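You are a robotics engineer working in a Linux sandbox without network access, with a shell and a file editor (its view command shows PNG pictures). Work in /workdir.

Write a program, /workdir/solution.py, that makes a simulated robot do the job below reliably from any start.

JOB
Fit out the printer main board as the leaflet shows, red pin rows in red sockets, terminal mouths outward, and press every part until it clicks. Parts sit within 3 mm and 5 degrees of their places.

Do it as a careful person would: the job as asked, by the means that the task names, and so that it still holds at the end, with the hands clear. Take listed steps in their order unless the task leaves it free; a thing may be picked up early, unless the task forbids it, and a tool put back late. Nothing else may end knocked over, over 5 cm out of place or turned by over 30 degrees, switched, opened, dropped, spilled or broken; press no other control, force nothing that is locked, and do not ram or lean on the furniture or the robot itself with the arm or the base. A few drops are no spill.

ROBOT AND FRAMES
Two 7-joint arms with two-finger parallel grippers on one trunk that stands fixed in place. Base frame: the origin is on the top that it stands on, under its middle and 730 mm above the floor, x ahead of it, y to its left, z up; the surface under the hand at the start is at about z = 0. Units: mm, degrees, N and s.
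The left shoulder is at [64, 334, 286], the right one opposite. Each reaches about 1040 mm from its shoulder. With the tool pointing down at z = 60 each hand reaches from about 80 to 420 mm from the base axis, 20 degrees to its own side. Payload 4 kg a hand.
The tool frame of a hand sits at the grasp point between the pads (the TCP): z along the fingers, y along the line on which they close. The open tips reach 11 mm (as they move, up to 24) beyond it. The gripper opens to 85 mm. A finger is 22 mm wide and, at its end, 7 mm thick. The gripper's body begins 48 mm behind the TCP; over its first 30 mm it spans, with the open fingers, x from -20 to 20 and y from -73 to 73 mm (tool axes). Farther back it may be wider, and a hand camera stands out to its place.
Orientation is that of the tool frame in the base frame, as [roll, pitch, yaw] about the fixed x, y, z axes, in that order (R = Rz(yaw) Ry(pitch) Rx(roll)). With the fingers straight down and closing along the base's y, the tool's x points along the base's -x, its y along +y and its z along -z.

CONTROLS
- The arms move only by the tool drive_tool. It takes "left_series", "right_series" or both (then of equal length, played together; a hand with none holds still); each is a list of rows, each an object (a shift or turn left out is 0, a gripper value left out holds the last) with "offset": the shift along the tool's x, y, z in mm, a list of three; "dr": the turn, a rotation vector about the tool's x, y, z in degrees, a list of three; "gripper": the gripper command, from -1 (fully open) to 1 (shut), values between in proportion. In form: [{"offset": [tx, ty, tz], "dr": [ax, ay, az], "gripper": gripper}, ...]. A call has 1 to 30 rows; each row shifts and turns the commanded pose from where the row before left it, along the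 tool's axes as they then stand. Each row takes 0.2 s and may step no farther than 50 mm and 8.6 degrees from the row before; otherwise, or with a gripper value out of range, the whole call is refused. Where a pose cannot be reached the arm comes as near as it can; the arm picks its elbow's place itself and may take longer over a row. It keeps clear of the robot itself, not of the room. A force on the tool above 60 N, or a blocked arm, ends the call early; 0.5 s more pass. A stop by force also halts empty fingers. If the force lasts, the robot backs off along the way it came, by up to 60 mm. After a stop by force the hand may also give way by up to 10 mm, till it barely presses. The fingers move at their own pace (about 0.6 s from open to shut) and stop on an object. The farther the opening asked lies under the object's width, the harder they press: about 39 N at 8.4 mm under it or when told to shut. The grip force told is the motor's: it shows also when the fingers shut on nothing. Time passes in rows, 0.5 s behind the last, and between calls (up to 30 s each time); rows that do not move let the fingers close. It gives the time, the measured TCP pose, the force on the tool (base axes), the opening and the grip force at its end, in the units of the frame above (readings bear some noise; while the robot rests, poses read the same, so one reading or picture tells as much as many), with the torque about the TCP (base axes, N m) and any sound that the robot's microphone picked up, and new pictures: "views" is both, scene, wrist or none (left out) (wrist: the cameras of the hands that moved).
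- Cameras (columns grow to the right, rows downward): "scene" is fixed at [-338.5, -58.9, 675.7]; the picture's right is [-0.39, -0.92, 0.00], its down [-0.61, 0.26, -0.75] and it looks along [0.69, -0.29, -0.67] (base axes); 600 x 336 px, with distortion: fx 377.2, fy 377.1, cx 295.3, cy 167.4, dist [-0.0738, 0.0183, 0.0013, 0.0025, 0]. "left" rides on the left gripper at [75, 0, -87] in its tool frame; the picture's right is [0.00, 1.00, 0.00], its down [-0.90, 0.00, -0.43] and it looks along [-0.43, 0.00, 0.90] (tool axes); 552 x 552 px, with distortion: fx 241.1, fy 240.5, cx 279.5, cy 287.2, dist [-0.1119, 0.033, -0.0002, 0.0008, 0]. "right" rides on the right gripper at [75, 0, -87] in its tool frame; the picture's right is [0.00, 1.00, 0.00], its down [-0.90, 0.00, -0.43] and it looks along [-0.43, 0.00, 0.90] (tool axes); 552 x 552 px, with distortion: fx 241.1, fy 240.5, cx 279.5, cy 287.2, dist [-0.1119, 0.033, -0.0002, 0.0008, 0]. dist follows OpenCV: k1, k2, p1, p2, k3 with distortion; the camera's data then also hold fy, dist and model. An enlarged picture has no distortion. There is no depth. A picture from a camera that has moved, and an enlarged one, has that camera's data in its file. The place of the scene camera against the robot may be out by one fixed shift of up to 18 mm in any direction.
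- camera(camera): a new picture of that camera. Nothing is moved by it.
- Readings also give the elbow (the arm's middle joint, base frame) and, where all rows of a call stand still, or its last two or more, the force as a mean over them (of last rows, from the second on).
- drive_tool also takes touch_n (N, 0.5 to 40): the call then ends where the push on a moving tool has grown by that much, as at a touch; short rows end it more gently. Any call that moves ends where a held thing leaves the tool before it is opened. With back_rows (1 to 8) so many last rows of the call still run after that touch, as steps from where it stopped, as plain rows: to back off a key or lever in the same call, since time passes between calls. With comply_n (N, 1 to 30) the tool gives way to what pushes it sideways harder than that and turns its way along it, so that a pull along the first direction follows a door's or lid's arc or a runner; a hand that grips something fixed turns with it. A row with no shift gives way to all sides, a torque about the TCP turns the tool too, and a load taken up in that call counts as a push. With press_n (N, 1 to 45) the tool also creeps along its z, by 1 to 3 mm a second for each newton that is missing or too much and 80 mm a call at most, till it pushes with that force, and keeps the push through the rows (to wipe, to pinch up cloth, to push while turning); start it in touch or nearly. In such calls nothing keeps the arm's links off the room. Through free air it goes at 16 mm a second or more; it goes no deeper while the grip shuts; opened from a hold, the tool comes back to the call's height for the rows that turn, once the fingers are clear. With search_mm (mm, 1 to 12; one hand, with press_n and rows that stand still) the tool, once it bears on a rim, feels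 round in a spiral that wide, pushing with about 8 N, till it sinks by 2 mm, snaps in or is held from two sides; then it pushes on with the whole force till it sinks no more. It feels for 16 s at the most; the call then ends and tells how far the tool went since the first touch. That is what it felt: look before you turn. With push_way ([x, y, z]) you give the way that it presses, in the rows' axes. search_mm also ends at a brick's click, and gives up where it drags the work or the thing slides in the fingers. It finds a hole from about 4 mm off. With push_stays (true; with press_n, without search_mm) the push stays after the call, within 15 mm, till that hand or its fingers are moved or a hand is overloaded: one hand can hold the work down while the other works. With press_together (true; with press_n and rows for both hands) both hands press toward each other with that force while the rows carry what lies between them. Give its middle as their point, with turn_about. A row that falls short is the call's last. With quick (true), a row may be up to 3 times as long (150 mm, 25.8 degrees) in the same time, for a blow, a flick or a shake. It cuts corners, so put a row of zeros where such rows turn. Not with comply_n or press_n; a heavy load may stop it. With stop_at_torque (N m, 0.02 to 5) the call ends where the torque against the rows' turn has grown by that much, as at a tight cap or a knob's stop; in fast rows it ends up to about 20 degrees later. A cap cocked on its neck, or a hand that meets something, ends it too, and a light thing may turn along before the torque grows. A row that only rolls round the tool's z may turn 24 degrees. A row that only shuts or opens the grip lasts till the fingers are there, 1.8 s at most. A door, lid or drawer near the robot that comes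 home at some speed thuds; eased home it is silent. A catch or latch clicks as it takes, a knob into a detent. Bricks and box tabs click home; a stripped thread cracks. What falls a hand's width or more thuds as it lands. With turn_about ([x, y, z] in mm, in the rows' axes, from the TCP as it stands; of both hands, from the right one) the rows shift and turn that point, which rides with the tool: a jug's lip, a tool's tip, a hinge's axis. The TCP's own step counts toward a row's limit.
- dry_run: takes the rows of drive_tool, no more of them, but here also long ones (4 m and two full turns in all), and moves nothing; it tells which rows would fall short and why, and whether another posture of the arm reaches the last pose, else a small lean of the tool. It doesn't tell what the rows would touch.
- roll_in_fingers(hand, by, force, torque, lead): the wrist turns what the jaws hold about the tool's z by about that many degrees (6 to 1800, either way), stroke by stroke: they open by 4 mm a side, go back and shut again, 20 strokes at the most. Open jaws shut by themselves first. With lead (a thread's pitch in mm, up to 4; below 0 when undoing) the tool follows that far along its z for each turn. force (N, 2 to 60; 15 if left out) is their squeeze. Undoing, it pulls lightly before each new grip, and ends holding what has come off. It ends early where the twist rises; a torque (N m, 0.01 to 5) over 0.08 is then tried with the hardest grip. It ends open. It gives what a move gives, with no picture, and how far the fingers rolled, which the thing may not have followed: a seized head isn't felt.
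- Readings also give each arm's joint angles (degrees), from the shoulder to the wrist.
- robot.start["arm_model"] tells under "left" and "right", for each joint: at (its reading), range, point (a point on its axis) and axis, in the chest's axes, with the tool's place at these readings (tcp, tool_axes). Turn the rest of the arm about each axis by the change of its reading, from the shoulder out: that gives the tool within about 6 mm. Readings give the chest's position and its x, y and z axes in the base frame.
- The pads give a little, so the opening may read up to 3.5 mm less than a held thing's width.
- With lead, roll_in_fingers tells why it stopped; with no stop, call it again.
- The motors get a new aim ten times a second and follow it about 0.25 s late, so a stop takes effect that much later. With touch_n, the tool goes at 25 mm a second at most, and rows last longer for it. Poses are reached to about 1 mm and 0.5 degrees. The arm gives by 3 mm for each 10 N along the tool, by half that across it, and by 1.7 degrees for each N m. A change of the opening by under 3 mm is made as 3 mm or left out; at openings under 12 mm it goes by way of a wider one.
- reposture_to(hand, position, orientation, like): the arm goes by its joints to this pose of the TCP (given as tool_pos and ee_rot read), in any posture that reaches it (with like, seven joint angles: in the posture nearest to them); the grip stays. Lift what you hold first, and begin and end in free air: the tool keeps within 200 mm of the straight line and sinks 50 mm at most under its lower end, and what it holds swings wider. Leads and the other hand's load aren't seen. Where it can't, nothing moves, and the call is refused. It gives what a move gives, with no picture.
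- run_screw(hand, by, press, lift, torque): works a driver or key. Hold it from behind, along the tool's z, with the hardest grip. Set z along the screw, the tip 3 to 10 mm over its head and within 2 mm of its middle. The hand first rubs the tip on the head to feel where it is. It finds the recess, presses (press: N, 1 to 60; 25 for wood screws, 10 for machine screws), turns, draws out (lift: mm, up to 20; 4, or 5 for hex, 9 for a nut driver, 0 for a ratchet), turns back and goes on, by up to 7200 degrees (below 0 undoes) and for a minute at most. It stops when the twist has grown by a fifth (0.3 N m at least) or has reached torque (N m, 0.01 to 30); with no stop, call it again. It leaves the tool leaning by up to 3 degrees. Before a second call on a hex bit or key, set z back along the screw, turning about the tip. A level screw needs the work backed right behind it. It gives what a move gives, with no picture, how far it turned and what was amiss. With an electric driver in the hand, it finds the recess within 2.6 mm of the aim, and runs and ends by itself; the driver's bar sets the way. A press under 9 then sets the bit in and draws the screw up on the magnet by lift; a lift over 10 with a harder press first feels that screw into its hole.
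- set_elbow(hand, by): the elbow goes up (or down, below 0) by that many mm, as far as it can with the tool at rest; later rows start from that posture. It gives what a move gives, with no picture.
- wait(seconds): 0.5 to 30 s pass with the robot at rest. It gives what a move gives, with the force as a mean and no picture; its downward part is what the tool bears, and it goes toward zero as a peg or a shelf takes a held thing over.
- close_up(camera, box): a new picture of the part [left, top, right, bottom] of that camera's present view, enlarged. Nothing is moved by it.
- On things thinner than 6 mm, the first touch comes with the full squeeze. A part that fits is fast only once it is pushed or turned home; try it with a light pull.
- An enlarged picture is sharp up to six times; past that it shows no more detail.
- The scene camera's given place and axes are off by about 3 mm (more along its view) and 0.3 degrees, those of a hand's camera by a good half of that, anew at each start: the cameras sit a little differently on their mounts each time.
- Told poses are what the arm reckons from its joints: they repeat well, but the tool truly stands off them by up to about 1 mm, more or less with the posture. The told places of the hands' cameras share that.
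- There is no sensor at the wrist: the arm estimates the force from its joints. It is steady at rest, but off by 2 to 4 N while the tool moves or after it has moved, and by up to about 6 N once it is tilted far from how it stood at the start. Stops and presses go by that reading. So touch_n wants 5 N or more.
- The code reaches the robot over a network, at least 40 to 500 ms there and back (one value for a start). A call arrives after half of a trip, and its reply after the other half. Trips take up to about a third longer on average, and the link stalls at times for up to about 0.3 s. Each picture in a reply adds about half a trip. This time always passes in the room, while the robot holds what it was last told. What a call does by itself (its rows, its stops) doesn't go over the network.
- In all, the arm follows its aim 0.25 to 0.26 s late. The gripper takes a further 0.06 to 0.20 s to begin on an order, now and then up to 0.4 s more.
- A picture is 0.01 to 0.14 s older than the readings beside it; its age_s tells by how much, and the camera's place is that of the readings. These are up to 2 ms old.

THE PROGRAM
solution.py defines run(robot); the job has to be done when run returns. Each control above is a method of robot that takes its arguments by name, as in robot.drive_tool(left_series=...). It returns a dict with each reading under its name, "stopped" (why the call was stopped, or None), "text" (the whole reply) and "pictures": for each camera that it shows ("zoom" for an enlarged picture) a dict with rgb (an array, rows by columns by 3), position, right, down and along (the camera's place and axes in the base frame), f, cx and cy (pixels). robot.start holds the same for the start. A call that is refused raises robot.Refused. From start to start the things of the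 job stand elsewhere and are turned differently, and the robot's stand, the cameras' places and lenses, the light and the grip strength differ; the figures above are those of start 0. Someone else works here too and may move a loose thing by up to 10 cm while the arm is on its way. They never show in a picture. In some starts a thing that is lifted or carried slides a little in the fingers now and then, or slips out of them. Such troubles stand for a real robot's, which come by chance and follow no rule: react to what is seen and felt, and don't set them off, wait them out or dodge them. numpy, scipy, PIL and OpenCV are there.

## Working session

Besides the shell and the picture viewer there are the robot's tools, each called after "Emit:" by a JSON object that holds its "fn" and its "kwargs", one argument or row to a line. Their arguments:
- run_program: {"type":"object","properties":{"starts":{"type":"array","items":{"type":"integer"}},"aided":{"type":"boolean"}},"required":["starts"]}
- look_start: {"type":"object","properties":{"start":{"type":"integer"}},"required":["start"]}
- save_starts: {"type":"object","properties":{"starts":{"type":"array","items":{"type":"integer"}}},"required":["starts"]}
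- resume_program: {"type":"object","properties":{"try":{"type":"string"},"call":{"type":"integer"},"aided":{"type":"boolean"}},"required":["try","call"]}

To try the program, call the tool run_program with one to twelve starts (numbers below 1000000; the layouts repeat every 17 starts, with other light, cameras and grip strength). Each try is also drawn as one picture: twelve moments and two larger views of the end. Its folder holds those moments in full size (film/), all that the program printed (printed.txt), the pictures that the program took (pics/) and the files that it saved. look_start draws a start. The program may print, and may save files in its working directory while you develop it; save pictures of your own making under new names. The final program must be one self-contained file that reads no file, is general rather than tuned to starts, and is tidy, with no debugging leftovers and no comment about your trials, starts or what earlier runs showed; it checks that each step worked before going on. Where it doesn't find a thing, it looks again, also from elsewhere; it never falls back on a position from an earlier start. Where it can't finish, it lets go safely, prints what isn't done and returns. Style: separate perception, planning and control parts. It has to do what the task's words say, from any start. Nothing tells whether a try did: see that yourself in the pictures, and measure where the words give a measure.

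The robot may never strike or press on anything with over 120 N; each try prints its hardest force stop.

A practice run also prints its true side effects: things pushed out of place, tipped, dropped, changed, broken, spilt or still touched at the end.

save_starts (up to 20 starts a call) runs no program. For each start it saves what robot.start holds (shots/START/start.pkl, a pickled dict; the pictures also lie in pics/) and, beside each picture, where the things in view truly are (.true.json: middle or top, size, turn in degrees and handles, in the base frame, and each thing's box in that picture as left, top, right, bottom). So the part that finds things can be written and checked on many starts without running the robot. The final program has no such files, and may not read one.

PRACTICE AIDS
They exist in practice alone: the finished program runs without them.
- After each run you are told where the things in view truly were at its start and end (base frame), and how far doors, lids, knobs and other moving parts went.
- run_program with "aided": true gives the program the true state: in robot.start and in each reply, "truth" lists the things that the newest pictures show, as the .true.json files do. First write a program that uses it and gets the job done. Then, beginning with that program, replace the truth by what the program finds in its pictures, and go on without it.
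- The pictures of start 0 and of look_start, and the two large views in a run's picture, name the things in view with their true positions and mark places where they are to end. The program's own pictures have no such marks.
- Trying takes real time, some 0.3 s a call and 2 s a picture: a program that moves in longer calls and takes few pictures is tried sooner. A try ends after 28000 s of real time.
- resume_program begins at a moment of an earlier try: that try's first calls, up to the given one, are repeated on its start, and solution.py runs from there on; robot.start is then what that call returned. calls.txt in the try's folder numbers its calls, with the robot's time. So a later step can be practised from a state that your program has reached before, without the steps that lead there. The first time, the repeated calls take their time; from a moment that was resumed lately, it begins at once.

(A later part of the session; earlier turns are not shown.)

```bash
cd /workdir && cat src/00_head.py src/05_boxes.py src/07_shape.py src/10_robot.py
```

```text
"""Fit out the printer main board as its leaflet shows."""
import contextlib
import functools
import itertools

import cv2
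import numpy as np
from scipy.spatial.transform import Rotation

# ======================================================================
# Geometry
# ======================================================================

X, Y, Z = np.eye(3)


def unit(v):
    v = np.asarray(v, float)
    return v / np.maximum(np.linalg.norm(v, axis=-1, keepdims=True), 1e-12)


def turn(axis, degrees):
    """Rotation matrix about an axis."""
    return Rotation.from_rotvec(unit(axis) * np.radians(degrees)).as_matrix()


def turns(index, radians):
    """Stack of rotation matrices about one coordinate axis."""
    c, s = np.cos(radians), np.sin(radians)
    a, b = (index + 1) % 3, (index + 2) % 3
    R = np.zeros(np.shape(radians) + (3, 3))
    R[..., index, index] = 1
    R[..., a, a], R[..., a, b], R[..., b, a], R[..., b, b] = c, -s, s, c
    return R


def frame(R=None, p=(0, 0, 0)):
    """Homogeneous transform from a rotation and a place."""
    T = np.eye(4)
    if R is not None:
        T[:3, :3] = R
    T[:3, 3] = p
    return T


def shift(x=0.0, y=0.0, z=0.0):
    return frame(p=(x, y, z))


def inverse(T):
    return frame(T[:3, :3].T, -T[:3, :3].T @ T[:3, 3])


def apply(T, points):
    return np.asarray(points, float) @ T[:3, :3].T + T[:3, 3]


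def moved(T, by):
    """The pose T, shifted in the base frame."""
    return frame(T[:3, :3], T[:3, 3] + by)


def angle_between(Ta, Tb):
    c = (np.trace(Ta[:3, :3].T @ Tb[:3, :3]) - 1) / 2
    return float(np.degrees(np.arccos(np.clip(c, -1, 1))))


def distance_between(Ta, Tb):
    return float(np.linalg.norm(Ta[:3, 3] - Tb[:3, 3]))


def blend(Ta, Tb, share):
    """The pose a share of the way from Ta to Tb."""
    vec = Rotation.from_matrix(Ta[:3, :3].T @ Tb[:3, :3]).as_rotvec()
    R = Ta[:3, :3] @ Rotation.from_rotvec(vec * share).as_matrix()
    return frame(R, Ta[:3, 3] + (Tb[:3, 3] - Ta[:3, 3]) * share)


def aligning(a, b):
    """The least rotation that takes direction a to direction b."""
    a, b = unit(a), unit(b)
    axis = np.cross(a, b)
    if np.linalg.norm(axis) < 1e-9:
        if a @ b > 0:
            return np.eye(3)
        axis = np.cross(a, X if abs(a[0]) < 0.9 else Y)
    return turn(axis, np.degrees(np.arccos(np.clip(a @ b, -1, 1))))


def pointing_down(yaw, lean=0.0):
    """Tool orientation: fingers down, camera toward the yaw, leaning about the closing line."""
    return turn(Z, yaw) @ turn(X, 180) @ turn(Y, lean)


class Boxes:
    """A set of oriented boxes: middles, rotations and half sizes."""

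    def __init__(self, middle=(), rotation=(), half=()):
        self.middle = np.asarray(middle, float).reshape(-1, 3)
        self.rotation = np.asarray(rotation, float).reshape(-1, 3, 3)
        self.half = np.asarray(half, float).reshape(-1, 3)

    @classmethod
    def spanning(cls, spans):
        """From rows of (x0, x1, y0, y1, z0, z1)."""
        s = np.sort(np.asarray(spans, float).reshape(-1, 3, 2), axis=2)
        return cls(s.mean(axis=2), np.tile(np.eye(3), (len(s), 1, 1)), (s[:, :, 1] - s[:, :, 0]) / 2)

    @classmethod
    def column(cls, x, y, radius, z0, z1):
        """Four crossed boxes that cover an upright cylinder."""
        half = [radius, radius * np.sin(np.pi / 8), (z1 - z0) / 2]
        return cls([[x, y, (z0 + z1) / 2]] * 4, turns(2, np.arange(4) * np.pi / 4), [half] * 4)

    def __len__(self):
        return len(self.middle)

    def __add__(self, other):
        return Boxes(np.vstack([self.middle, other.middle]), np.vstack([self.rotation, other.rotation]),
                     np.vstack([self.half, other.half]))

    def __getitem__(self, which):
        return Boxes(self.middle[which], self.rotation[which], self.half[which])

    def at(self, T):
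        """The boxes carried to a pose, or to each of a stack of poses."""
        T = np.asarray(T).reshape(-1, 1, 4, 4)
        R = T[..., :3, :3]
        middle = (R @ self.middle[..., None])[..., 0] + T[..., :3, 3]
        return Boxes(middle, R @ self.rotation, np.tile(self.half, (len(T), 1)))

    def grown(self, by):
        return Boxes(self.middle, self.rotation, self.half + by)

    def corners(self):
        signs = np.array(list(itertools.product((-1, 1), repeat=3)))
        local = signs[None] * self.half[:, None]
        return (local @ self.rotation.transpose(0, 2, 1) + self.middle[:, None]).reshape(-1, 3)

    def distances(self, points):
        """Distance of each point to each box (zero inside)."""
        points = np.reshape(points, (-1, 3))
        local = (points[None] - self.middle[:, None]) @ self.rotation
        return np.linalg.norm(np.maximum(np.abs(local) - self.half[:, None], 0), axis=2).T

    def clearances(self, other, far=20.0):
        """For each of these boxes, its least gap to the others (below 0 if they overlap), up to far."""
        result = np.full(len(self), float(far))
        if not len(other) or not len(self):
            return result
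        reach = np.linalg.norm(self.half, axis=1)
        i, j = np.nonzero(other.distances(self.middle) < reach[:, None] + far)
        if not len(i):
            return result
        back = self.rotation[i].transpose(0, 2, 1)
        R = back @ other.rotation[j]
        t = (back @ (other.middle[j] - self.middle[i])[..., None])[..., 0]
        a, b, size = self.half[i], other.half[j], np.abs(R)
        gap = np.maximum((np.abs(t) - a - (size @ b[..., None])[..., 0]).max(axis=1),
                         (np.abs(t[:, None] @ R) - a[:, None] @ size - b[:, None])[:, 0].max(axis=1))
        n, p = [1, 2, 0], [2, 0, 1]
        cross = (np.abs(t[:, p, None] * R[:, n] - t[:, n, None] * R[:, p])
                 - a[:, n, None] * size[:, p] - a[:, p, None] * size[:, n]
                 - b[:, None, n] * size[:, :, p] - b[:, None, p] * size[:, :, n])
        length = np.sqrt(np.maximum(1 - R ** 2, 0))
        cross = np.where(length > 0.02, cross / np.maximum(length, 0.02), -np.inf)
        np.minimum.at(result, i, np.maximum(gap, cross.max(axis=(1, 2))))
        return result

    def entries(self, origin, directions):
        """Where rays origin + t * direction enter each box: t (inf if they miss), rays by boxes."""
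        start = ((origin - self.middle)[:, None] @ self.rotation)
        way = directions[None] @ self.rotation
        with np.errstate(divide="ignore", invalid="ignore"):
            step = 1 / np.where(np.abs(way) < 1e-9, 1e-9, way)
        centre, spread = -start * step, np.abs(step) * self.half[:, None]
        near, far = centre - spread, centre + spread
        near = np.maximum(np.maximum(near[..., 0], near[..., 1]), near[..., 2])
        far = np.minimum(np.minimum(far[..., 0], far[..., 1]), far[..., 2])
        return np.where((near < far) & (near > 0), near, np.inf).T


OPEN = -1
RED, ORANGE, YELLOW, GOLD, LIME, GREEN, BLUE, NAVY, BLACK, GREY, WHITE = range(11)


def spread_directions(count):
    """Directions spread evenly over the sphere."""
    z = 1 - (2 * np.arange(count) + 1) / count
    around = np.arange(count) * np.pi * (3 - np.sqrt(5))
    return np.stack([np.sqrt(1 - z ** 2) * np.cos(around), np.sqrt(1 - z ** 2) * np.sin(around), z], axis=1)


DIRECTIONS = spread_directions(150)


class Shape:
    """A rigid thing made of coloured boxes, with sample points on its edges and faces.

    A piece is (colour, x0, x1, y0, y1, z0, z1); the edges of vague pieces are not looked for.
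    """

    def __init__(self, sharp, vague=(), spacing=1.0, skin_points=560):
        pieces, self.skin_points = list(sharp) + list(vague), skin_points
        self.colours = np.array([piece[0] for piece in pieces])
        self.boxes = Boxes.spanning([piece[1:] for piece in pieces])
        corners = self.boxes.corners()
        self.low, self.high = corners.min(axis=0), corners.max(axis=0)
        self.middle = (self.low + self.high) / 2
        self.radius = float(np.linalg.norm(corners - self.middle, axis=1).max())
        self.sample_edges(len(sharp), spacing)

    def colour_at(self, points):
        """The colour of the piece that holds each point, or OPEN."""
        inside = self.boxes.distances(points) == 0
        return np.where(inside.any(axis=1), self.colours[inside.argmax(axis=1)], OPEN)

    def first_hits(self, eye, directions):
        """Range and colour of what rays from the eye meet, all in the shape's frame."""
        entries = self.boxes.entries(eye, directions)
        ranges = entries.min(axis=1)
        return ranges, np.where(np.isfinite(ranges), self.colours[entries.argmin(axis=1)], OPEN)

    def sample_edges(self, count, spacing):
        rows = []
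        for box, axis, b, c in itertools.product(range(count), range(3), (-1, 1), (-1, 1)):
            n = int(round(2 * self.boxes.half[box, axis] / spacing))
            rows += [(box, axis, *np.roll([(2 * i + 1) / n - 1, b, c], axis)) for i in range(n)]
        rows = np.array(rows)
        box, axis = rows[:, 0].astype(int), rows[:, 1].astype(int)
        points = self.boxes.middle[box] + rows[:, 2:] * self.boxes.half[box]
        around = np.stack([b * np.eye(3)[(axis + 1) % 3] + c * np.eye(3)[(axis + 2) % 3]
                           for b, c in ((1, 1), (1, -1), (-1, -1), (-1, 1))], axis=1)
        seen = self.colour_at(points[:, None] + 0.004 * around).reshape(-1, 4)
        free = seen == OPEN
        one_colour = np.where(free, 99, seen).min(axis=1) == seen.max(axis=1)
        real = free.any(axis=1) & ~((free.sum(axis=1) == 2) & one_colour)
        self.edge_points, self.edge_ways = points[real], np.eye(3)[axis[real]]
        self.edge_probes = (points + 0.03 * unit((around * free[..., None]).sum(axis=1)))[real]
        self.edge_source = rows[real]

    def skin(self):
        """Points spread over the surface: places, area vectors, colours, and from where each shows."""
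        count, half = self.skin_points, self.boxes.half
        areas = np.repeat(4 * half.prod(axis=1, keepdims=True) / half, 2, axis=1).ravel()
        shares = areas ** 0.8 / np.sum(areas ** 0.8)
        face = np.searchsorted(np.cumsum(shares), (np.arange(count) + 0.5) / count)
        box, normals = face // 6, np.eye(3)[face % 6 // 2] * (face % 2 * 2 - 1)[:, None]
        steps = (np.arange(count)[:, None] * [0.8191725, 0.6710436, 0.5497005] + 0.4) % 1 * 2 - 1
        points = self.boxes.middle[box] + np.where(normals != 0, normals, steps) * half[box]
        bare = self.colour_at(points + 0.01 * normals) == OPEN
        points, normals, colours = points[bare], normals[bare], self.colours[box[bare]]
        shows = []
        for eye in self.middle + DIRECTIONS * 12 * self.radius:
            sight = points + 0.02 * normals - eye
            hidden = self.first_hits(eye, unit(sight))[0] < np.linalg.norm(sight, axis=1)
            shows.append(~hidden | (np.sum(sight * normals, axis=1) > 0))
        return points, normals * (areas / shares / count)[face[bare], None], colours, np.array(shows)


# ======================================================================
# What is known beforehand: the robot and its cell
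# ======================================================================

HANDS = ("left", "right")
FULL_OPENING = 85.0
PAD_HALF_WIDTH, PAD_LENGTH, PAD_THICKNESS = 11.0, 37.5, 7.5
CAMERA_MOUNT = frame(np.array([[0, 1, 0], [-0.9026, 0, -0.4305], [-0.4305, 0, 0.9026]]).T, (75, 0, -87.4))
BENCH = frame(turn(Z, -45))        # x runs along the wall behind the bench, y toward it
WALL_CLEAR_TO = 415.0              # the whiteboard's tray stands out to here
LEAFLET_CLEAR_AT = 295.0           # open fingers pass over the leaflet's top here
SURVEY_HEIGHT = 335.0              # the hands are well above anything on the bench here
PARKED = {"left": frame(pointing_down(225), (250, 150, 350)), "right": frame(pointing_down(135), (260, -660, 340))}


def on_bench(u, v, z):
    return apply(BENCH, np.stack(np.broadcast_arrays(u, v, z), axis=-1))


def tip_reach(opening):
    """How far the finger tips lie beyond the TCP; the fingers swing on an arc."""
    return np.sqrt(57.15 ** 2 - (opening / 2 - 4.9) ** 2) - 32.5


def both_sides(spans):
    return spans + [(x0, x1, -y0, -y1, z0, z1) for x0, x1, y0, y1, z0, z1 in spans]


def pad_boxes(narrow, wide=None):
    """The space the pads sweep between two openings, in the tool frame."""
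    wide = narrow if wide is None else wide
    tip = max(tip_reach(narrow), tip_reach(wide))
    return Boxes.spanning(both_sides([(-PAD_HALF_WIDTH, PAD_HALF_WIDTH, narrow / 2, wide / 2 + PAD_THICKNESS,
                                       tip_reach(wide) - PAD_LENGTH, tip)]))


def finger_boxes(narrow, wide=None):
    wide = narrow if wide is None else wide
    tip, inner, outer = tip_reach(narrow), narrow / 2, wide / 2
    return pad_boxes(narrow, wide) + Boxes.spanning(both_sides([
        (-7.5, 7.5, inner + 7, outer + 13.5, tip - 40, tip - 6.5),
        (-14.5, 14.5, inner, outer + 20, tip - 62, tip_reach(wide) - 36),
        (-14.5, 14.5, inner, outer + 33, tip - 62, tip_reach(wide) - 43)]))


HAND_BODY = Boxes.spanning([
    (-20, 20, -56, 56, -75, -37), (-20, 20, -73, 73, -100, -50),
    (-38, 38, -27, 27, -260, -98), (-27, 27, -38, 38, -260, -98),
    (-56, -30, -14, 14, -123, -81), (63, 100, -15, 15, -118, -80),
    (30, 80, -46, 46, -172, -105)]).grown(4)
HAND_BALLS = np.array([(0, 0, -235, 45), (20, 0, -160, 68), (0, 0, -85, 75), (82, 0, -98, 28), (0, 0, -15, 50)], float)


def hand_boxes(narrow, wide=None):
    return finger_boxes(narrow, wide) + HAND_BODY


def cell_boxes():
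    """The wall, the shelf on it with its brace, the next bench and the trunk."""
    wall = Boxes.spanning([(-1500, 1500, WALL_CLEAR_TO, 900, -100, 1500), (-1500, -295, 80, 900, 735, 1500),
                           (-1500, -335, 140, 900, 600, 735), (-1500, -335, -320, 900, -100, 350)]).at(BENCH)
    pole = Boxes.spanning([(-24, 24, -24, 24, 0, 660), (-70, 90, -90, 90, 620, 800)])
    trunk = (Boxes.column(0, 0, 50, 0, 80) + Boxes.spanning([(-100, 80, -32, 32, 76, 112)])
             + pole.at(frame(turn(Y, -14), (0, 0, 100))))
    return wall + trunk.grown(5)
```

```bash
cd /workdir && cat src/12_parts.py src/20_view.py
```

```text
# ======================================================================
# What is known beforehand: the kit and the leaflet's steps
# ======================================================================

ANY_WAY = np.array([aligning(Z, way) @ turn(Z, spin) for way in spread_directions(130) for spin in range(0, 360, 18)])
UPRIGHT = np.array([turn(Z, spin) for spin in range(0, 360, 4)])


class Kind:
    """A kind of thing: how it looks, the room it takes, and the sides (their normals) it can lie on.

    Its origin is in the middle of its underside. Its body may be gripped, its pins may not. It looks much the
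    same when turned about z by a multiple of the period; twins are the other poses that it can be mistaken in.
    """

    def __init__(self, name, shape, body, pins=(), marks=(), period=360, twins=(), rests=(Z,), ways=ANY_WAY):
        self.name, self.shape, self.marks = name, shape, marks
        self.body, self.solid = Boxes.spanning(body), Boxes.spanning(list(body) + list(pins))
        self.alike = [turn(Z, angle) for angle in range(0, 360, period)]
        self.twins, self.rests, self.ways = twins, rests, ways


def span(length, width, z0, z1, x=0.0, y=0.0):
    return x - length / 2, x + length / 2, y - width / 2, y + width / 2, z0, z1


def half_turn(axis, z=0.0):
    return shift(z=z) @ frame(turn(axis, 180)) @ shift(z=-z)


def pin_rows(apart):
    """The two rows of pins under a module, the red one toward -x."""
    pieces = []
    for colour, x in ((RED, -apart / 2), (BLACK, apart / 2)):
        pieces += [(colour, *span(2.4, 20.25, 6, 8.5, x)), (colour, *span(2.4, 20.25, 10.1, 10.2, x))]
        pieces += [(GOLD, *span(0.64, 0.64, 0, 11.45, x, (i - 3.5) * 2.54)) for i in range(8)]
    return pieces


def fuse(name, colour):
    pieces = [(colour, *span(18.4, 3.8, 6.6, 16.6)), (colour, *span(18.8, 5.2, 16.6, 18.9))]
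    pieces += [(GREY, *span(5.35, 0.6, 0, 6.6, x)) for x in (-4.62, 4.62)]
    return Kind(name, Shape(pieces), [span(18.9, 4.2, 6.6, 16.6), span(19, 5.4, 16.6, 19)], [span(14.6, 0.7, 0, 6.6)],
                (colour,), 180, [half_turn(X, 12.75)], [turn(X, 86.6) @ Z, turn(X, -86.6) @ Z])


def terminal(name, colour, ways):
    """A terminal block, its mouths toward -y."""
    length, places = ways * 5.08 + 3.66, (np.arange(ways) - (ways - 1) / 2) * 5.08
    pieces = [(colour, *span(length, 12.65, 6.85, 20.5)), (colour, *span(length - 1.7, 9, 0, 6.85))]
    mouths = [(BLACK, *span(3.2, 0.2, 10.8, 15.5, x, -6.33)) for x in places]
    screws = [(GREY, *span(3, 3, 20.5, 21, x)) for x in places]
    return Kind(name, Shape(pieces + mouths, screws), [span(length - 1.7, 9, 0, 7), span(length + 0.2, 13, 7, 21)], [],
                (colour,), 180, [half_turn(Z)], [Z, Y, -Y, X, -X, -Z])


def pocket_rim(outer, inner, z0, z1):
    middle, wall = (outer + inner) / 4, (outer - inner) / 2
    return [piece for at in (-middle, middle) for piece in (span(wall, outer, z0, z1, x=at), span(outer, wall, z0, z1, y=at))]


DRIVER = Kind("stepper driver",
              Shape(pin_rows(12.7) + [(WHITE, *span(15.1, 20.25, 8.5, 10.1)), (BLUE, *span(9.1, 12.95, 10.1, 22))]),
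              [span(15.24, 20.32, 6, 10.1), span(9.1, 13, 10.1, 22)], [span(13.4, 18.5, 0, 11.5)],
              (BLUE, RED), rests=[Z, turn(Y, 104.4) @ Z, turn(Y, -104.4) @ Z, turn(X, 107.1) @ Z, turn(X, -107.1) @ Z, -Z])
RADIO = Kind("radio module",
             Shape(pin_rows(22.86) + [(NAVY, *span(25.7, 33.75, 8.5, 10.1)), (GREY, *span(13.9, 16.9, 10.1, 13.15, y=-0.5))]),
             [span(25.4, 20.32, 6, 8.5), span(25.7, 34, 8.5, 10.1), span(14, 18, 10.1, 13.2)], [span(23.5, 18.5, 0, 11.5)],
             (NAVY,), rests=[Z, turn(Y, 82.6) @ Z, turn(Y, -82.6) @ Z, -Z])
RED_FUSE, YELLOW_FUSE = fuse("red fuse", RED), fuse("yellow fuse", YELLOW)
GREEN_TERMINAL, ORANGE_TERMINAL = terminal("green terminal", LIME, 4), terminal("orange terminal", ORANGE, 2)
BRIDGE = Kind("fan bridge",
              Shape([(ORANGE, *piece) for piece in [span(164, 47.9, 0, 4.8)] + pocket_rim(46.9, 42, 4.8, 9)],
                    [(GREY, *span(28, 28, -0.02, 4.82))], spacing=2),
              [span(164, 48, 0, 5)] + pocket_rim(47, 41, 5, 9), [], (ORANGE,), 180, ways=UPRIGHT)
FAN = Kind("fan", Shape([(BLACK, *span(39.8, 39.8, 0, 13.7))], [(WHITE, *span(12, 12, 13, 13.75))], spacing=1.5),
           [span(40, 40, 0, 14)], [], (BLACK,), 90, [half_turn(X, 6.85)], [Z, X, -X, Y, -Y, -Z])

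DRIVER_PLACES = [(x, 24) for x in (-48, -24, 0, 24, 48)]
RADIO_PLACE, FUSE_PLACES, GREEN_PLACE, ORANGE_PLACE = (-47, -26), [(-5, -19), (22, -19)], (8, -40), (52, -34)
POSTS = [(-75.5, 24), (75.5, 24)]


def main_board():
    sockets = [(colour, *span(4.1, 21.7, 10, 18.5, x + side * apart / 2, y))
               for (x, y), apart in [(place, 12.7) for place in DRIVER_PLACES] + [(RADIO_PLACE, 22.86)]
               for colour, side in ((RED, -1), (BLACK, 1))]
    sockets += [(BLACK, *span(20.5, 6.8, 10, 18, *place)) for place in FUSE_PLACES]
    sockets += [(LIME, *span(26.2, 12.85, 10, 18, *GREEN_PLACE)), (ORANGE, *span(16.1, 12.85, 10, 18, *ORANGE_PLACE))]
    stripes = [(colour, *span(20.3, 2.8, 10, 10.1, x, y - 5.3)) for colour, (x, y) in zip((RED, YELLOW), FUSE_PLACES)]
    posts = [span(*size, *place) for place in POSTS for size in ((12, 12, 6, 43), (6.2, 6.2, 43, 53))]
    base, card, capacitors = span(164, 108, 0, 6), span(138, 98, 6, 10), span(104, 7, 10, 17.5, y=43)
    shape = Shape(sockets + stripes + [(GREEN, *card)], [(GREY, *piece) for piece in posts + [base]], 1.5, 1500)
    return Kind("main board", shape, [piece[1:] for piece in sockets] + posts + [base, card, capacitors],
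                marks=(RED,), ways=UPRIGHT)


BOARD = main_board()
LEAFLET_SIZE, LEAFLET_LEAN = (420, 306), 30
WORK_BOARD_SIZE = (520, 220, 12)
WORK_BOARD_PIECES = ([span(*WORK_BOARD_SIZE[:2], 0, 12)] + [span(10, 58, 12, 21.5, x, -70) for x in (-211, -121)]
                     + [span(21.3, 7.8, 12, 20, x, 70) for x in (130, 185)])     # the bridge's rests and two fuse stands
WORK_BOARD = Kind("work board", Shape([(GREY, *piece) for piece in WORK_BOARD_PIECES], spacing=20), WORK_BOARD_PIECES)


class Seat:
    """Where a kind of part goes on its carrier, how deep it sinks in, and the turns that are all the same.

    The tool may slant from the part's axis by so many degrees as it puts the part in.
    """

    def __init__(self, kind, carrier, place, depth, period=360, slant=30):
        self.kind, self.carrier, self.depth, self.slant = kind, carrier, depth, slant
        self.poses = [frame(turn(Z, angle), place) for angle in range(0, 360, period)]


STEPS = ([Seat(DRIVER, BOARD, (*place, 12.5), 6) for place in DRIVER_PLACES]
         + [Seat(RADIO, BOARD, (*RADIO_PLACE, 12.5), 6)]
         + [Seat(kind, BOARD, (*place, 11.4), 6.6, 180, 55) for kind, place in zip((RED_FUSE, YELLOW_FUSE), FUSE_PLACES)]
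         + [Seat(GREEN_TERMINAL, BOARD, (*GREEN_PLACE, 11.1), 6.9), Seat(ORANGE_TERMINAL, BOARD, (*ORANGE_PLACE, 11.1), 6.9),
            Seat(BRIDGE, BOARD, (0, 24, 43), 10, 180), Seat(FAN, BRIDGE, (0, 0, 5), 4, 90)])
KIT = [seat.kind for seat in STEPS]
CUES = {NAVY: [DRIVER, RADIO], ORANGE: [BRIDGE, ORANGE_TERMINAL], YELLOW: [YELLOW_FUSE], LIME: [GREEN_TERMINAL],
        BLACK: [FAN], RED: [RED_FUSE, DRIVER, RADIO]}


# ======================================================================
# Perception: pictures and colours
# ======================================================================

# colour: hue, its spread, least saturation, least brightness
HUES = {RED: (0, 11, 0.32, 0.07), ORANGE: (23.5, 11.5, 0.28, 0.08), YELLOW: (50, 11, 0.36, 0.20),
        GOLD: (42, 14, 0.33, 0.08), LIME: (129, 12, 0.28, 0.07), GREEN: (140, 22, 0.17, 0.04),
        BLUE: (217, 14, 0.50, 0.08), NAVY: (225, 16, 0.34, 0.08)}


def ramp(value, middle, width):
    return np.clip((value - middle) / width + 0.5, 0, 1)


class View:
    """A picture without distortion, with the pose of the camera that took it."""

    def __init__(self, rgb, f, cx, cy, told, mount_error, opening):
        self.rgb, self.f, self.centre = rgb, float(f), np.array([cx, cy], float)
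        self.told, self.opening = told, opening
        self.tool = told @ inverse(CAMERA_MOUNT)
        self.fingers = finger_boxes(opening).grown(0.4).at(self.tool)
        self.arms = self.fingers    # all of the robot that may show
        self.correct(mount_error)

    def correct(self, mount_error):
        self.pose = self.told @ mount_error
        self.eye = self.pose[:3, 3]

    def local(self, points):
        return (np.asarray(points, float) - self.eye) @ self.pose[:3, :3]

    def project(self, points):
        p = self.local(points)
        return self.centre + self.f * p[..., :2] / np.maximum(p[..., 2:], 1e-3)

    def rays(self, pixels):
        xy = (np.asarray(pixels, float) - self.centre) / self.f
        return unit(np.concatenate([xy, np.ones(xy.shape[:-1] + (1,))], axis=-1) @ self.pose[:3, :3].T)

    def on_level(self, pixels, z):
        """Where the pixels' rays meet the level z."""
        rays = self.rays(pixels)
        return self.eye + rays * ((z - self.eye[2]) / np.minimum(rays[..., 2:], -1e-3))

    def inside(self, pixels, border=0):
        rows, columns = self.rgb.shape[:2]
        u, v = pixels[..., 0], pixels[..., 1]
        return (u >= border) & (v >= border) & (u <= columns - 1 - border) & (v <= rows - 1 - border)

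    def scale(self, point):
        """Pixels to the millimetre at a point."""
        return self.f / self.local(point)[..., 2]

    def covered(self, boxes):
        """Mask of the pixels that boxes in front of the camera cover."""
        rows, columns = self.rgb.shape[:2]
        pixels = np.stack(np.meshgrid(np.arange(1, columns, 3), np.arange(1, rows, 3)), axis=-1)
        rays = self.rays(pixels.reshape(-1, 2))
        mask = np.zeros(len(rays), bool)
        for i, (middle, half) in enumerate(zip(boxes.middle - self.eye, boxes.half)):
            toward = np.nonzero((rays @ middle) ** 2 >= middle @ middle - half @ half)[0]
            mask[toward] |= np.isfinite(boxes[[i]].entries(self.eye, rays[toward])[:, 0])
        return cv2.resize(mask.reshape(pixels.shape[:2]).astype(np.uint8), (columns, rows), interpolation=cv2.INTER_NEAREST) > 0

    def smooth(self):
        """The picture with less grain, and with its light parts at a standard brightness."""
        picture = cv2.GaussianBlur(self.rgb.astype(np.float32) / 255, (0, 0), 0.7)
        return picture * np.float32(np.clip(0.75 / np.percentile(picture[::4, ::4].max(axis=2), 80), 0.85, 1.5))

    def sample(self, picture, points):
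        """A picture's values where points in space show, and whether they show in it at all."""
        pixels = self.project(points)
        shown = self.inside(pixels) & (self.local(points)[..., 2] > 10)
        u, v = np.moveaxis(np.where(shown[..., None], pixels + 0.5, 0).astype(int), -1, 0)
        return picture[v, u], shown


def likeness(rgb, colour):
    """From 0 to 1, how much each pixel looks like a colour."""
    hsv = cv2.cvtColor(np.ascontiguousarray(rgb, np.float32).reshape(-1, 1, 3), cv2.COLOR_RGB2HSV)
    hue, saturation, value = np.moveaxis(hsv.reshape(np.shape(rgb)), -1, 0)
    if colour in HUES:
        middle, spread, pale, dark = HUES[colour]
        if colour in (ORANGE, YELLOW):
            hue = hue - 20 * (value - 0.65)     # these turn yellower in bright light
        off = np.abs((hue - middle + 180) % 360 - 180)
        return ramp(-off, -spread, 6) * ramp(saturation, pale, 0.16) * ramp(value, dark, dark)
    if colour == BLACK:
        return ramp(-value, -0.40, 0.16) * ramp(-saturation * value, -0.09, 0.06)
    return ramp(-saturation, -0.24, 0.12) * ramp(value, 0.3 if colour == GREY else 0.42, 0.2)


def camera_pose(picture):
    axes = np.stack([picture["right"], picture["down"], picture["along"]], axis=1)
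    return frame(Rotation.from_matrix(axes).as_matrix(), picture["position"])
```

```bash
cd /workdir && cat src/25_fit.py
```

```text
# ======================================================================
# Perception: the pose of a known shape
# ======================================================================

WORTH = {BLACK: (1, 1.2), GREY: (0.1, 0.6), WHITE: (0.2, 1)}     # of a pixel that has, or lacks, such a common colour


def nudged(T, step, about):
    """The pose T, shifted by step[:3] and turned by the rotation vector step[3:] about a point."""
    R = Rotation.from_rotvec(step[3:]).as_matrix()
    return frame(R, step[:3] + about - R @ about) @ T


class Evidence:
    """For each pixel of a view near a place, how much it speaks for each colour of a shape."""

    def __init__(self, view, shape, place, others=Boxes()):
        self.view, self.shape = view, shape
        self.scale = float(view.scale(place))
        self.grain = max(1.0, self.scale * shape.radius / 50)
        self.corner = view.project(place) - 100 * self.grain
        grid = (self.corner + np.stack(np.meshgrid(np.arange(201), np.arange(201)), -1) * self.grain).astype(np.float32)
        rgb = cv2.remap(cv2.GaussianBlur(view.smooth, (0, 0), self.grain / 3), grid, None, cv2.INTER_LINEAR)
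        hidden = view.covered(view.fingers + others)
        known = cv2.remap((~hidden).astype(np.uint8), grid, None, cv2.INTER_NEAREST) > 0
        known[[0, -1]] = known[:, [0, -1]] = False
        self.weights = np.zeros((WHITE + 1, 201, 201), np.float32)
        self.likeness = np.zeros((WHITE + 1, 201, 201), np.float32)
        for colour in set(shape.colours):
            like = likeness(rgb, colour)
            for_it, against = WORTH.get(colour, (2, 2))
            self.likeness[colour] = np.where(known, like, np.nan)
            self.weights[colour] = known * (like * for_it - (1 - like) * against)

    def blurred(self, millimetres):
        sigma = millimetres * self.scale / self.grain
        return np.array([cv2.GaussianBlur(w, (0, 0), sigma) if w.any() else w for w in self.weights])

    def patch(self, colour, place, radius):
        """The pixel in the middle of a colour's patch of about a radius near a place, and the patch's area."""
        like, cells = np.nan_to_num(self.likeness[colour]), np.stack(np.meshgrid(np.arange(201), np.arange(201)), -1)
        middle, cell = (self.view.project(place) - self.corner) / self.grain, self.grain / self.scale
        for _ in range(8):
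            mass = like * (np.linalg.norm(cells - middle, axis=2) * cell < radius) + 1e-9
            middle = np.tensordot(mass, cells, 2) / mass.sum()
        return self.corner + middle * self.grain, mass.sum() * cell ** 2

    def showing(self, rotations, places):
        """How large each point of the shape's skin shows, for many rotations and places."""
        _, areas, _, shows = self.shape.skin
        toward = (unit(self.view.eye - places)[..., None, :] @ rotations)[:, 0].astype(np.float32)
        return np.maximum(toward @ areas.T.astype(np.float32), 0) * shows[np.argmax(toward @ DIRECTIONS.T, axis=1)]

    def scores(self, weights, rotations, places):
        """How well the shape explains the view, for many rotations and places of its middle."""
        points, _, colours, _ = self.shape.skin
        view, seen = self.view, self.showing(rotations, places)
        R = (view.pose[:3, :3].T @ rotations).astype(np.float32)
        middle = view.local(places).astype(np.float32)
        p = R @ (points - self.shape.middle).T.astype(np.float32) + middle[..., None]
        scale = np.float32(view.f) / np.maximum(p[:, 2], 10)
        u, v = (np.clip((p[:, i] * scale + np.float32(view.centre[i] - self.corner[i])) / np.float32(self.grain) + 0.5,
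                        0, 200).astype(np.int32) for i in (0, 1))
        return np.sum(weights.ravel()[(colours * 201 + v) * 201 + u] * seen * scale ** 2, axis=1) / self.scale ** 2

    def verdict(self, T, blockers):
        """The exact score of one pose, and the share of its visible surface that has the right colour."""
        cells = np.stack(np.meshgrid(np.arange(201), np.arange(201)), -1).reshape(-1, 2)
        pixels = self.corner + cells * self.grain
        near = np.linalg.norm(pixels - self.view.project(apply(T, self.shape.middle)), axis=1)
        some = near < self.shape.radius * self.scale * 1.1
        cells, rays = cells[some], self.view.rays(pixels[some])
        ranges, colours = self.shape.first_hits(apply(inverse(T), self.view.eye), rays @ T[:3, :3])
        hit = colours != OPEN
        if len(blockers):
            hit[hit] = blockers.entries(self.view.eye, rays[hit]).min(axis=1) > ranges[hit] - 0.8
        index = colours[hit], cells[hit, 1], cells[hit, 0]
        like = self.likeness[index]
        like = like[np.isfinite(like)]
        return self.weights[index].sum() * (self.grain / self.scale) ** 2, like.mean() if len(like) > 30 else np.nan


def centred_on(colour, shape, evidence, rotations, place):
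    """For each rotation, where the shape's middle is if its colour makes the patch that is seen near a place."""
    points, _, colours, _ = shape.skin
    own = points[colours == colour] - shape.middle
    radius = 1.1 * np.linalg.norm(own - own.mean(axis=0), axis=1).max()
    A, b = np.eye(3) * 0.01, np.tile(place * 0.01, (len(rotations), 1))
    for e in evidence:
        pixel, area = e.patch(colour, place, radius)
        if area > 6:
            seen = e.showing(rotations, place)[:, colours == colour] + 1e-6
            offsets = (rotations @ (seen @ own / seen.sum(axis=1, keepdims=True))[..., None])[..., 0]
            across = np.eye(3) - np.outer(*[e.view.rays(pixel)] * 2)
            A, b = A + across, b + (e.view.eye - offsets) @ across
    return b @ np.linalg.inv(A)


def scored(evidence, weights, R, p):
    """How well a shape explains all views, for many rotations and places of its middle."""
    return np.concatenate([sum(e.scores(w, R[i:i + 600], p[i:i + 600]) for e, w in zip(evidence, weights))
                           for i in range(0, len(R), 600)])


def distinct(kind, R, p, score, count, degrees):
    """The best of some rotations and places that differ from each other."""
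    kept, left = [], np.argsort(-score)
    while len(kept) < count and len(left):
        kept.append(left[0])
        nearness = np.einsum("nij,kij->nk", R[left], R[left[0]] @ np.array(kind.alike)).max(axis=1)
        apart = np.linalg.norm(p[left] - p[left[0]], axis=1) > kind.shape.radius / 3
        left = left[(nearness < 1 + 2 * np.cos(np.radians(degrees))) | apart]
    return R[kept], p[kept], score[kept]


def placed(kind, evidence, rotations, place):
    """Some rotations, each with the places of the middle that the kind's colours suggest, and their scores."""
    R = np.tile(rotations, (len(kind.marks), 1, 1))
    p = np.concatenate([centred_on(colour, kind.shape, evidence, rotations, place) for colour in kind.marks])
    return R, p, scored(evidence, [e.blurred(kind.shape.radius / 10) for e in evidence], R, p)


def resting_poses(kind, evidence, place):
    """The few poses of a thing that lies on one of its sides which explain the views' colours best."""
    rotations = np.concatenate([UPRIGHT @ aligning(rest, Z) for rest in kind.rests])
    R, p, _ = distinct(kind, *placed(kind, evidence, rotations, place), 10, 25)
    return [frame(r, middle - r @ kind.shape.middle) for r, middle in zip(R, p)]


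def rough_poses(kind, evidence, place):
    """The few poses of a thing that lies in any way which explain the views' colours best."""
    random, shape = np.random.default_rng(2), kind.shape
    size, slack = shape.radius, 0.9 + shape.radius / 22
    R, p, score = placed(kind, evidence, kind.ways, place)
    for count, apart, blur, rounds in ((48, 17, size / 14, ((slack, 7), (slack / 2, 7), (slack / 3, 5))),
                                       (14, 20, size / 30, ((0.8, 5), (0.5, 4), (0.4, 3), (0.3, 2), (0.2, 1.5)))):
        R, p, score = distinct(kind, R, p, score, count, apart)
        weights, tries, rows = [e.blurred(blur) for e in evidence], 40, np.arange(len(R))
        for step, degrees in rounds:
            shifts = random.normal(0, step, (len(R), tries, 3))
            spins = random.normal(0, np.radians(degrees), (len(R), tries, 3))
            shifts[:, 0] = spins[:, 0] = 0

            def varied(shifts, spins):
                turned = Rotation.from_rotvec(spins.reshape(-1, 3)).as_matrix().reshape(len(R), -1, 3, 3) @ R[:, None]
                places = p[:, None] + shifts
                scores = scored(evidence, weights, turned.reshape(-1, 3, 3), places.reshape(-1, 3))
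                return turned, places, scores.reshape(len(R), -1)

            order = np.argsort(-varied(shifts, spins)[2], axis=1)
            picks = [[a[rows[:, None], order[:, :n]].mean(axis=1) for n in (1, 3, 8)] for a in (shifts, spins)]
            turned, places, scores = varied(*(np.stack(pick, axis=1) for pick in picks))
            best = scores.argmax(axis=1)
            R, p, score = turned[rows, best], places[rows, best], scores[rows, best]
    R, p, score = distinct(kind, R, p, score, 5, 15)
    return [frame(r, middle - r @ shape.middle) for r, middle in zip(R, p)]


class Outline:
    """The edges of a shape that should show in a view, and where they are found."""

    def __init__(self, shape, T, view, reach, blockers):
        eye = apply(inverse(T), view.eye)
        points = apply(T, shape.edge_points)
        pixels = view.project(points)
        along = (view.project(points + 0.1 * shape.edge_ways @ T[:3, :3].T) - pixels) * 10
        sight = shape.edge_probes - eye
        distance = np.linalg.norm(sight, axis=1)
        i = np.nonzero(view.inside(pixels, 6) & (np.linalg.norm(along, axis=1) > 0.25 * view.scale(points)))[0]
        i = i[shape.first_hits(eye, unit(sight[i]))[0] > distance[i]]
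        if len(blockers):
            i = i[blockers.entries(view.eye, unit(points[i] - view.eye)).min(axis=1) > distance[i] - 0.8]
        self.expected, self.view = len(i), view
        self.points, self.weights = np.zeros((0, 3)), np.zeros(0)
        if not len(i):
            return
        pixels, along = pixels[i], unit(along[i])
        across = along[:, ::-1] * (1, -1)
        sides = [shape.first_hits(eye, view.rays(pixels + way * across) @ T[:3, :3])[1] for way in (-1.5, 1.5)]
        weights = np.where(sides[0] == sides[1], 0.3, 1.0)
        weights *= np.where((sides[0] == GOLD) | (sides[1] == GOLD), 0.2 if reach < 1 else 0.01, 1)
        offsets, quality = self.search(view.smooth, pixels, along, across, sides, weights,
                                       max(reach * float(np.median(view.scale(points[i]))), 1.5))
        self.expected = weights.sum()
        found = quality > 0
        self.points, self.across = shape.edge_points[i[found]], across[found]
        self.pixels, self.weights = (pixels + offsets[:, None] * across)[found], (weights * quality)[found]

    @staticmethod
    def search(picture, pixels, along, across, sides, weights, reach):
        """For each edge point, the offset of the step in colour that fits it best, and how well."""
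        steps = np.arange(-np.ceil(reach) - 2.5, np.ceil(reach) + 2.6, 0.5)
        line = pixels[:, None] + steps[:, None] * across[:, None]
        profile = sum(cv2.remap(picture, (line + k * along[:, None]).astype(np.float32), None, cv2.INTER_LINEAR,
                                borderMode=cv2.BORDER_REPLICATE) for k in (-1.5, 0, 1.5)) / 3
        root = np.sqrt(profile + 0.05)
        slope = np.linalg.norm(root[:, 4:] - root[:, :-4], axis=2)[:, 1:-1]
        middle = slope[:, 1:-1]
        quality = (middle >= slope[:, 2:]) * (middle > slope[:, :-2]) * ramp(middle, 0.055, 0.07)
        ends = profile[:, :-8], profile[:, 8:]
        for own, other, here, there in ((*sides, *ends), (*sides[::-1], *ends[::-1])):
            for colour in set(own) - {OPEN}:
                rows = own == colour
                doubt = 0.1 if colour in HUES and colour != GREEN else 0.4
                quality[rows] *= doubt + (1 - doubt) * likeness(here[rows], colour)
                rows &= (other != colour) & (colour in HUES)
                if rows.any():
                    quality[rows] *= 1 - 0.7 * likeness(there[rows], colour)
        worth, steps = quality * np.sqrt(middle), steps[4:-4]
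        shifts = np.array(list(itertools.product(np.linspace(-reach, reach, 13), repeat=2)))
        near = np.max(worth[:, None] * np.exp(-((steps - steps[:, None]) / max(reach / 4, 0.7)) ** 2), axis=2)
        columns = np.clip(np.round((across @ shifts.T - steps[0]) * 2), 0, len(steps) - 1).astype(int)
        votes = weights @ np.take_along_axis(near, columns, axis=1)
        common = across @ shifts[np.argmax(votes * np.exp(-np.sum(shifts ** 2, axis=1) / (3 * reach) ** 2))]
        best = np.argmax(worth * np.exp(-((steps - common[:, None]) / max(reach * 0.7, 1.5)) ** 2), axis=1)
        rows = np.arange(len(best))
        a, b, c = (slope[rows, best + k] for k in range(3))
        return steps[best] + np.clip(0.25 * (a - c) / np.minimum(a - 2 * b + c, -1e-9), -0.3, 0.3), quality[rows, best]

    def misfit(self, T):
        """The points at a pose, their misses in mm, and the ways in which these grow."""
        view, points = self.view, apply(T, self.points)
        local = view.local(points)
        misses = np.sum((view.project(points) - self.pixels) * self.across, axis=1) * local[:, 2] / view.f
        depthwise = -np.sum(self.across * local[:, :2], axis=1) / local[:, 2]
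        return points, misses, np.column_stack([self.across, depthwise]) @ view.pose[:3, :3].T

    def equations(self, T, about, tolerance):
        """Normal equations for a small step of the pose about a point."""
        if len(self.points) < 4:
            return np.zeros((6, 6)), np.zeros(6)
        points, misses, ways = self.misfit(T)
        blur = np.hypot(0.05, 0.4 / np.median(self.view.scale(points)))
        weights = self.weights / (1 + (misses / max(tolerance, blur)) ** 2) ** 2
        weights *= min(1.0, 20 / weights.sum()) / blur ** 2
        J = np.hstack([ways, np.cross(points - about, ways)])
        return J.T @ (J * weights[:, None]), -J.T @ (misses * weights)

    def support(self, T):
        """The share of the expected edges that is found in place."""
        if len(self.points) < 4:
            return 0.0
        points, misses, _ = self.misfit(T)
        limit = np.hypot(0.2, 1.2 / self.view.scale(points))
        return float(np.sum(self.weights / (1 + (misses / limit) ** 4)) / self.expected)


def weight_of(millimetres, degrees):
    """The 6 x 6 weight of a step of a pose that is known to so much along and about each axis."""
    return np.diag(np.concatenate([np.broadcast_to(millimetres, 3), np.radians(np.broadcast_to(degrees, 3))]) ** -2.0)


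def step_between(Ta, Tb, point):
    """The step from one pose to another about a point that rides with them."""
    return np.concatenate([apply(Tb, point) - apply(Ta, point),
                           Rotation.from_matrix(Tb[:3, :3] @ Ta[:3, :3].T).as_rotvec()])


def view_weight(view, place, radius, astray):
    """How far one view can be trusted at best: its place may be astray, and a thing's size tells little of its range."""
    spread = np.linalg.inv(weight_of(astray, np.hypot(0.12, 6 / radius)))
    spread[:3, :3] += np.outer(*[(place - view.eye) * 0.2 / radius] * 2)
    return np.linalg.inv(spread)


class Fit:
    """A pose fitted to the edges in some views, with its weight and the share of the edges that agree.

    Each view may see the thing a small step off the common pose. A prior is a pose with the weight of a step
    away from it.
    """

    def __init__(self, shape, T, views, reaches=(1.2, 0.7, 0.4), blockers=Boxes(), prior=None):
        about = apply(T, shape.middle)
        trusts = [view_weight(view, about, shape.radius, 0.2 if len(views) == 1 else 0.5) for view in views]
        asides, seeming = np.zeros((len(views), 6)), [T] * len(views)
        for reach in reaches:
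            outlines = [Outline(shape, own, view, reach, view.fingers + blockers) for view, own in zip(views, seeming)]
            for tolerance in (reach, reach / 2, reach / 3):
                H, g = map(np.array, zip(*(outline.equations(own, about, tolerance) for outline, own in zip(outlines, seeming))))
                g = g[..., None] + H @ asides[..., None]
                loose = np.linalg.inv(H + trusts)
                self.weight = A = np.sum(H - H @ loose @ H, axis=0)
                b = np.sum(g - H @ loose @ g, axis=0)[:, 0]
                if prior is not None:
                    A, b = A + prior[1], b + prior[1] @ step_between(T, prior[0], shape.middle)
                step = np.linalg.solve(A + weight_of(4 * reach, np.degrees(4 * reach / shape.radius)), b)
                T, asides = nudged(T, step, about), (loose @ (g - H @ step[:, None]))[..., 0]
                about = apply(T, shape.middle)
                seeming = [nudged(T, aside, about) for aside in asides]
        expected = [outline.expected for outline in outlines]
        found = [outline.support(own) for outline, own in zip(outlines, seeming)]
        self.pose, self.support = T, float(np.dot(found, expected) / max(sum(expected), 8))


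def mount_error(shape, views, fits):
    """How a hand's camera sits off its told place, from the poses that one thing seems to have in its views."""
    seeming = [view.told @ inverse(view.pose) @ fit.pose for view, fit in zip(views, fits)]
    middle = apply(seeming[0], shape.middle)
    A, b = np.zeros((12, 12)), np.zeros(12)
    A[:6, :6], A[6:, 6:] = weight_of(50, 20), weight_of(1.7, 0.2)
    for view, fit, T in zip(views, fits, seeming):
        R, weight = view.pose[:3, :3], fit.weight * ramp(fit.support, 0.25, 0.15)
        J = np.hstack([np.eye(6), -np.block([[R, np.cross(R.T, middle - view.eye).T], [np.zeros((3, 3)), R]])])
        A, b = A + J.T @ weight @ J, b + J.T @ weight @ step_between(seeming[0], T, shape.middle)
    return nudged(np.eye(4), np.linalg.solve(A, b)[6:], np.zeros(3))
```

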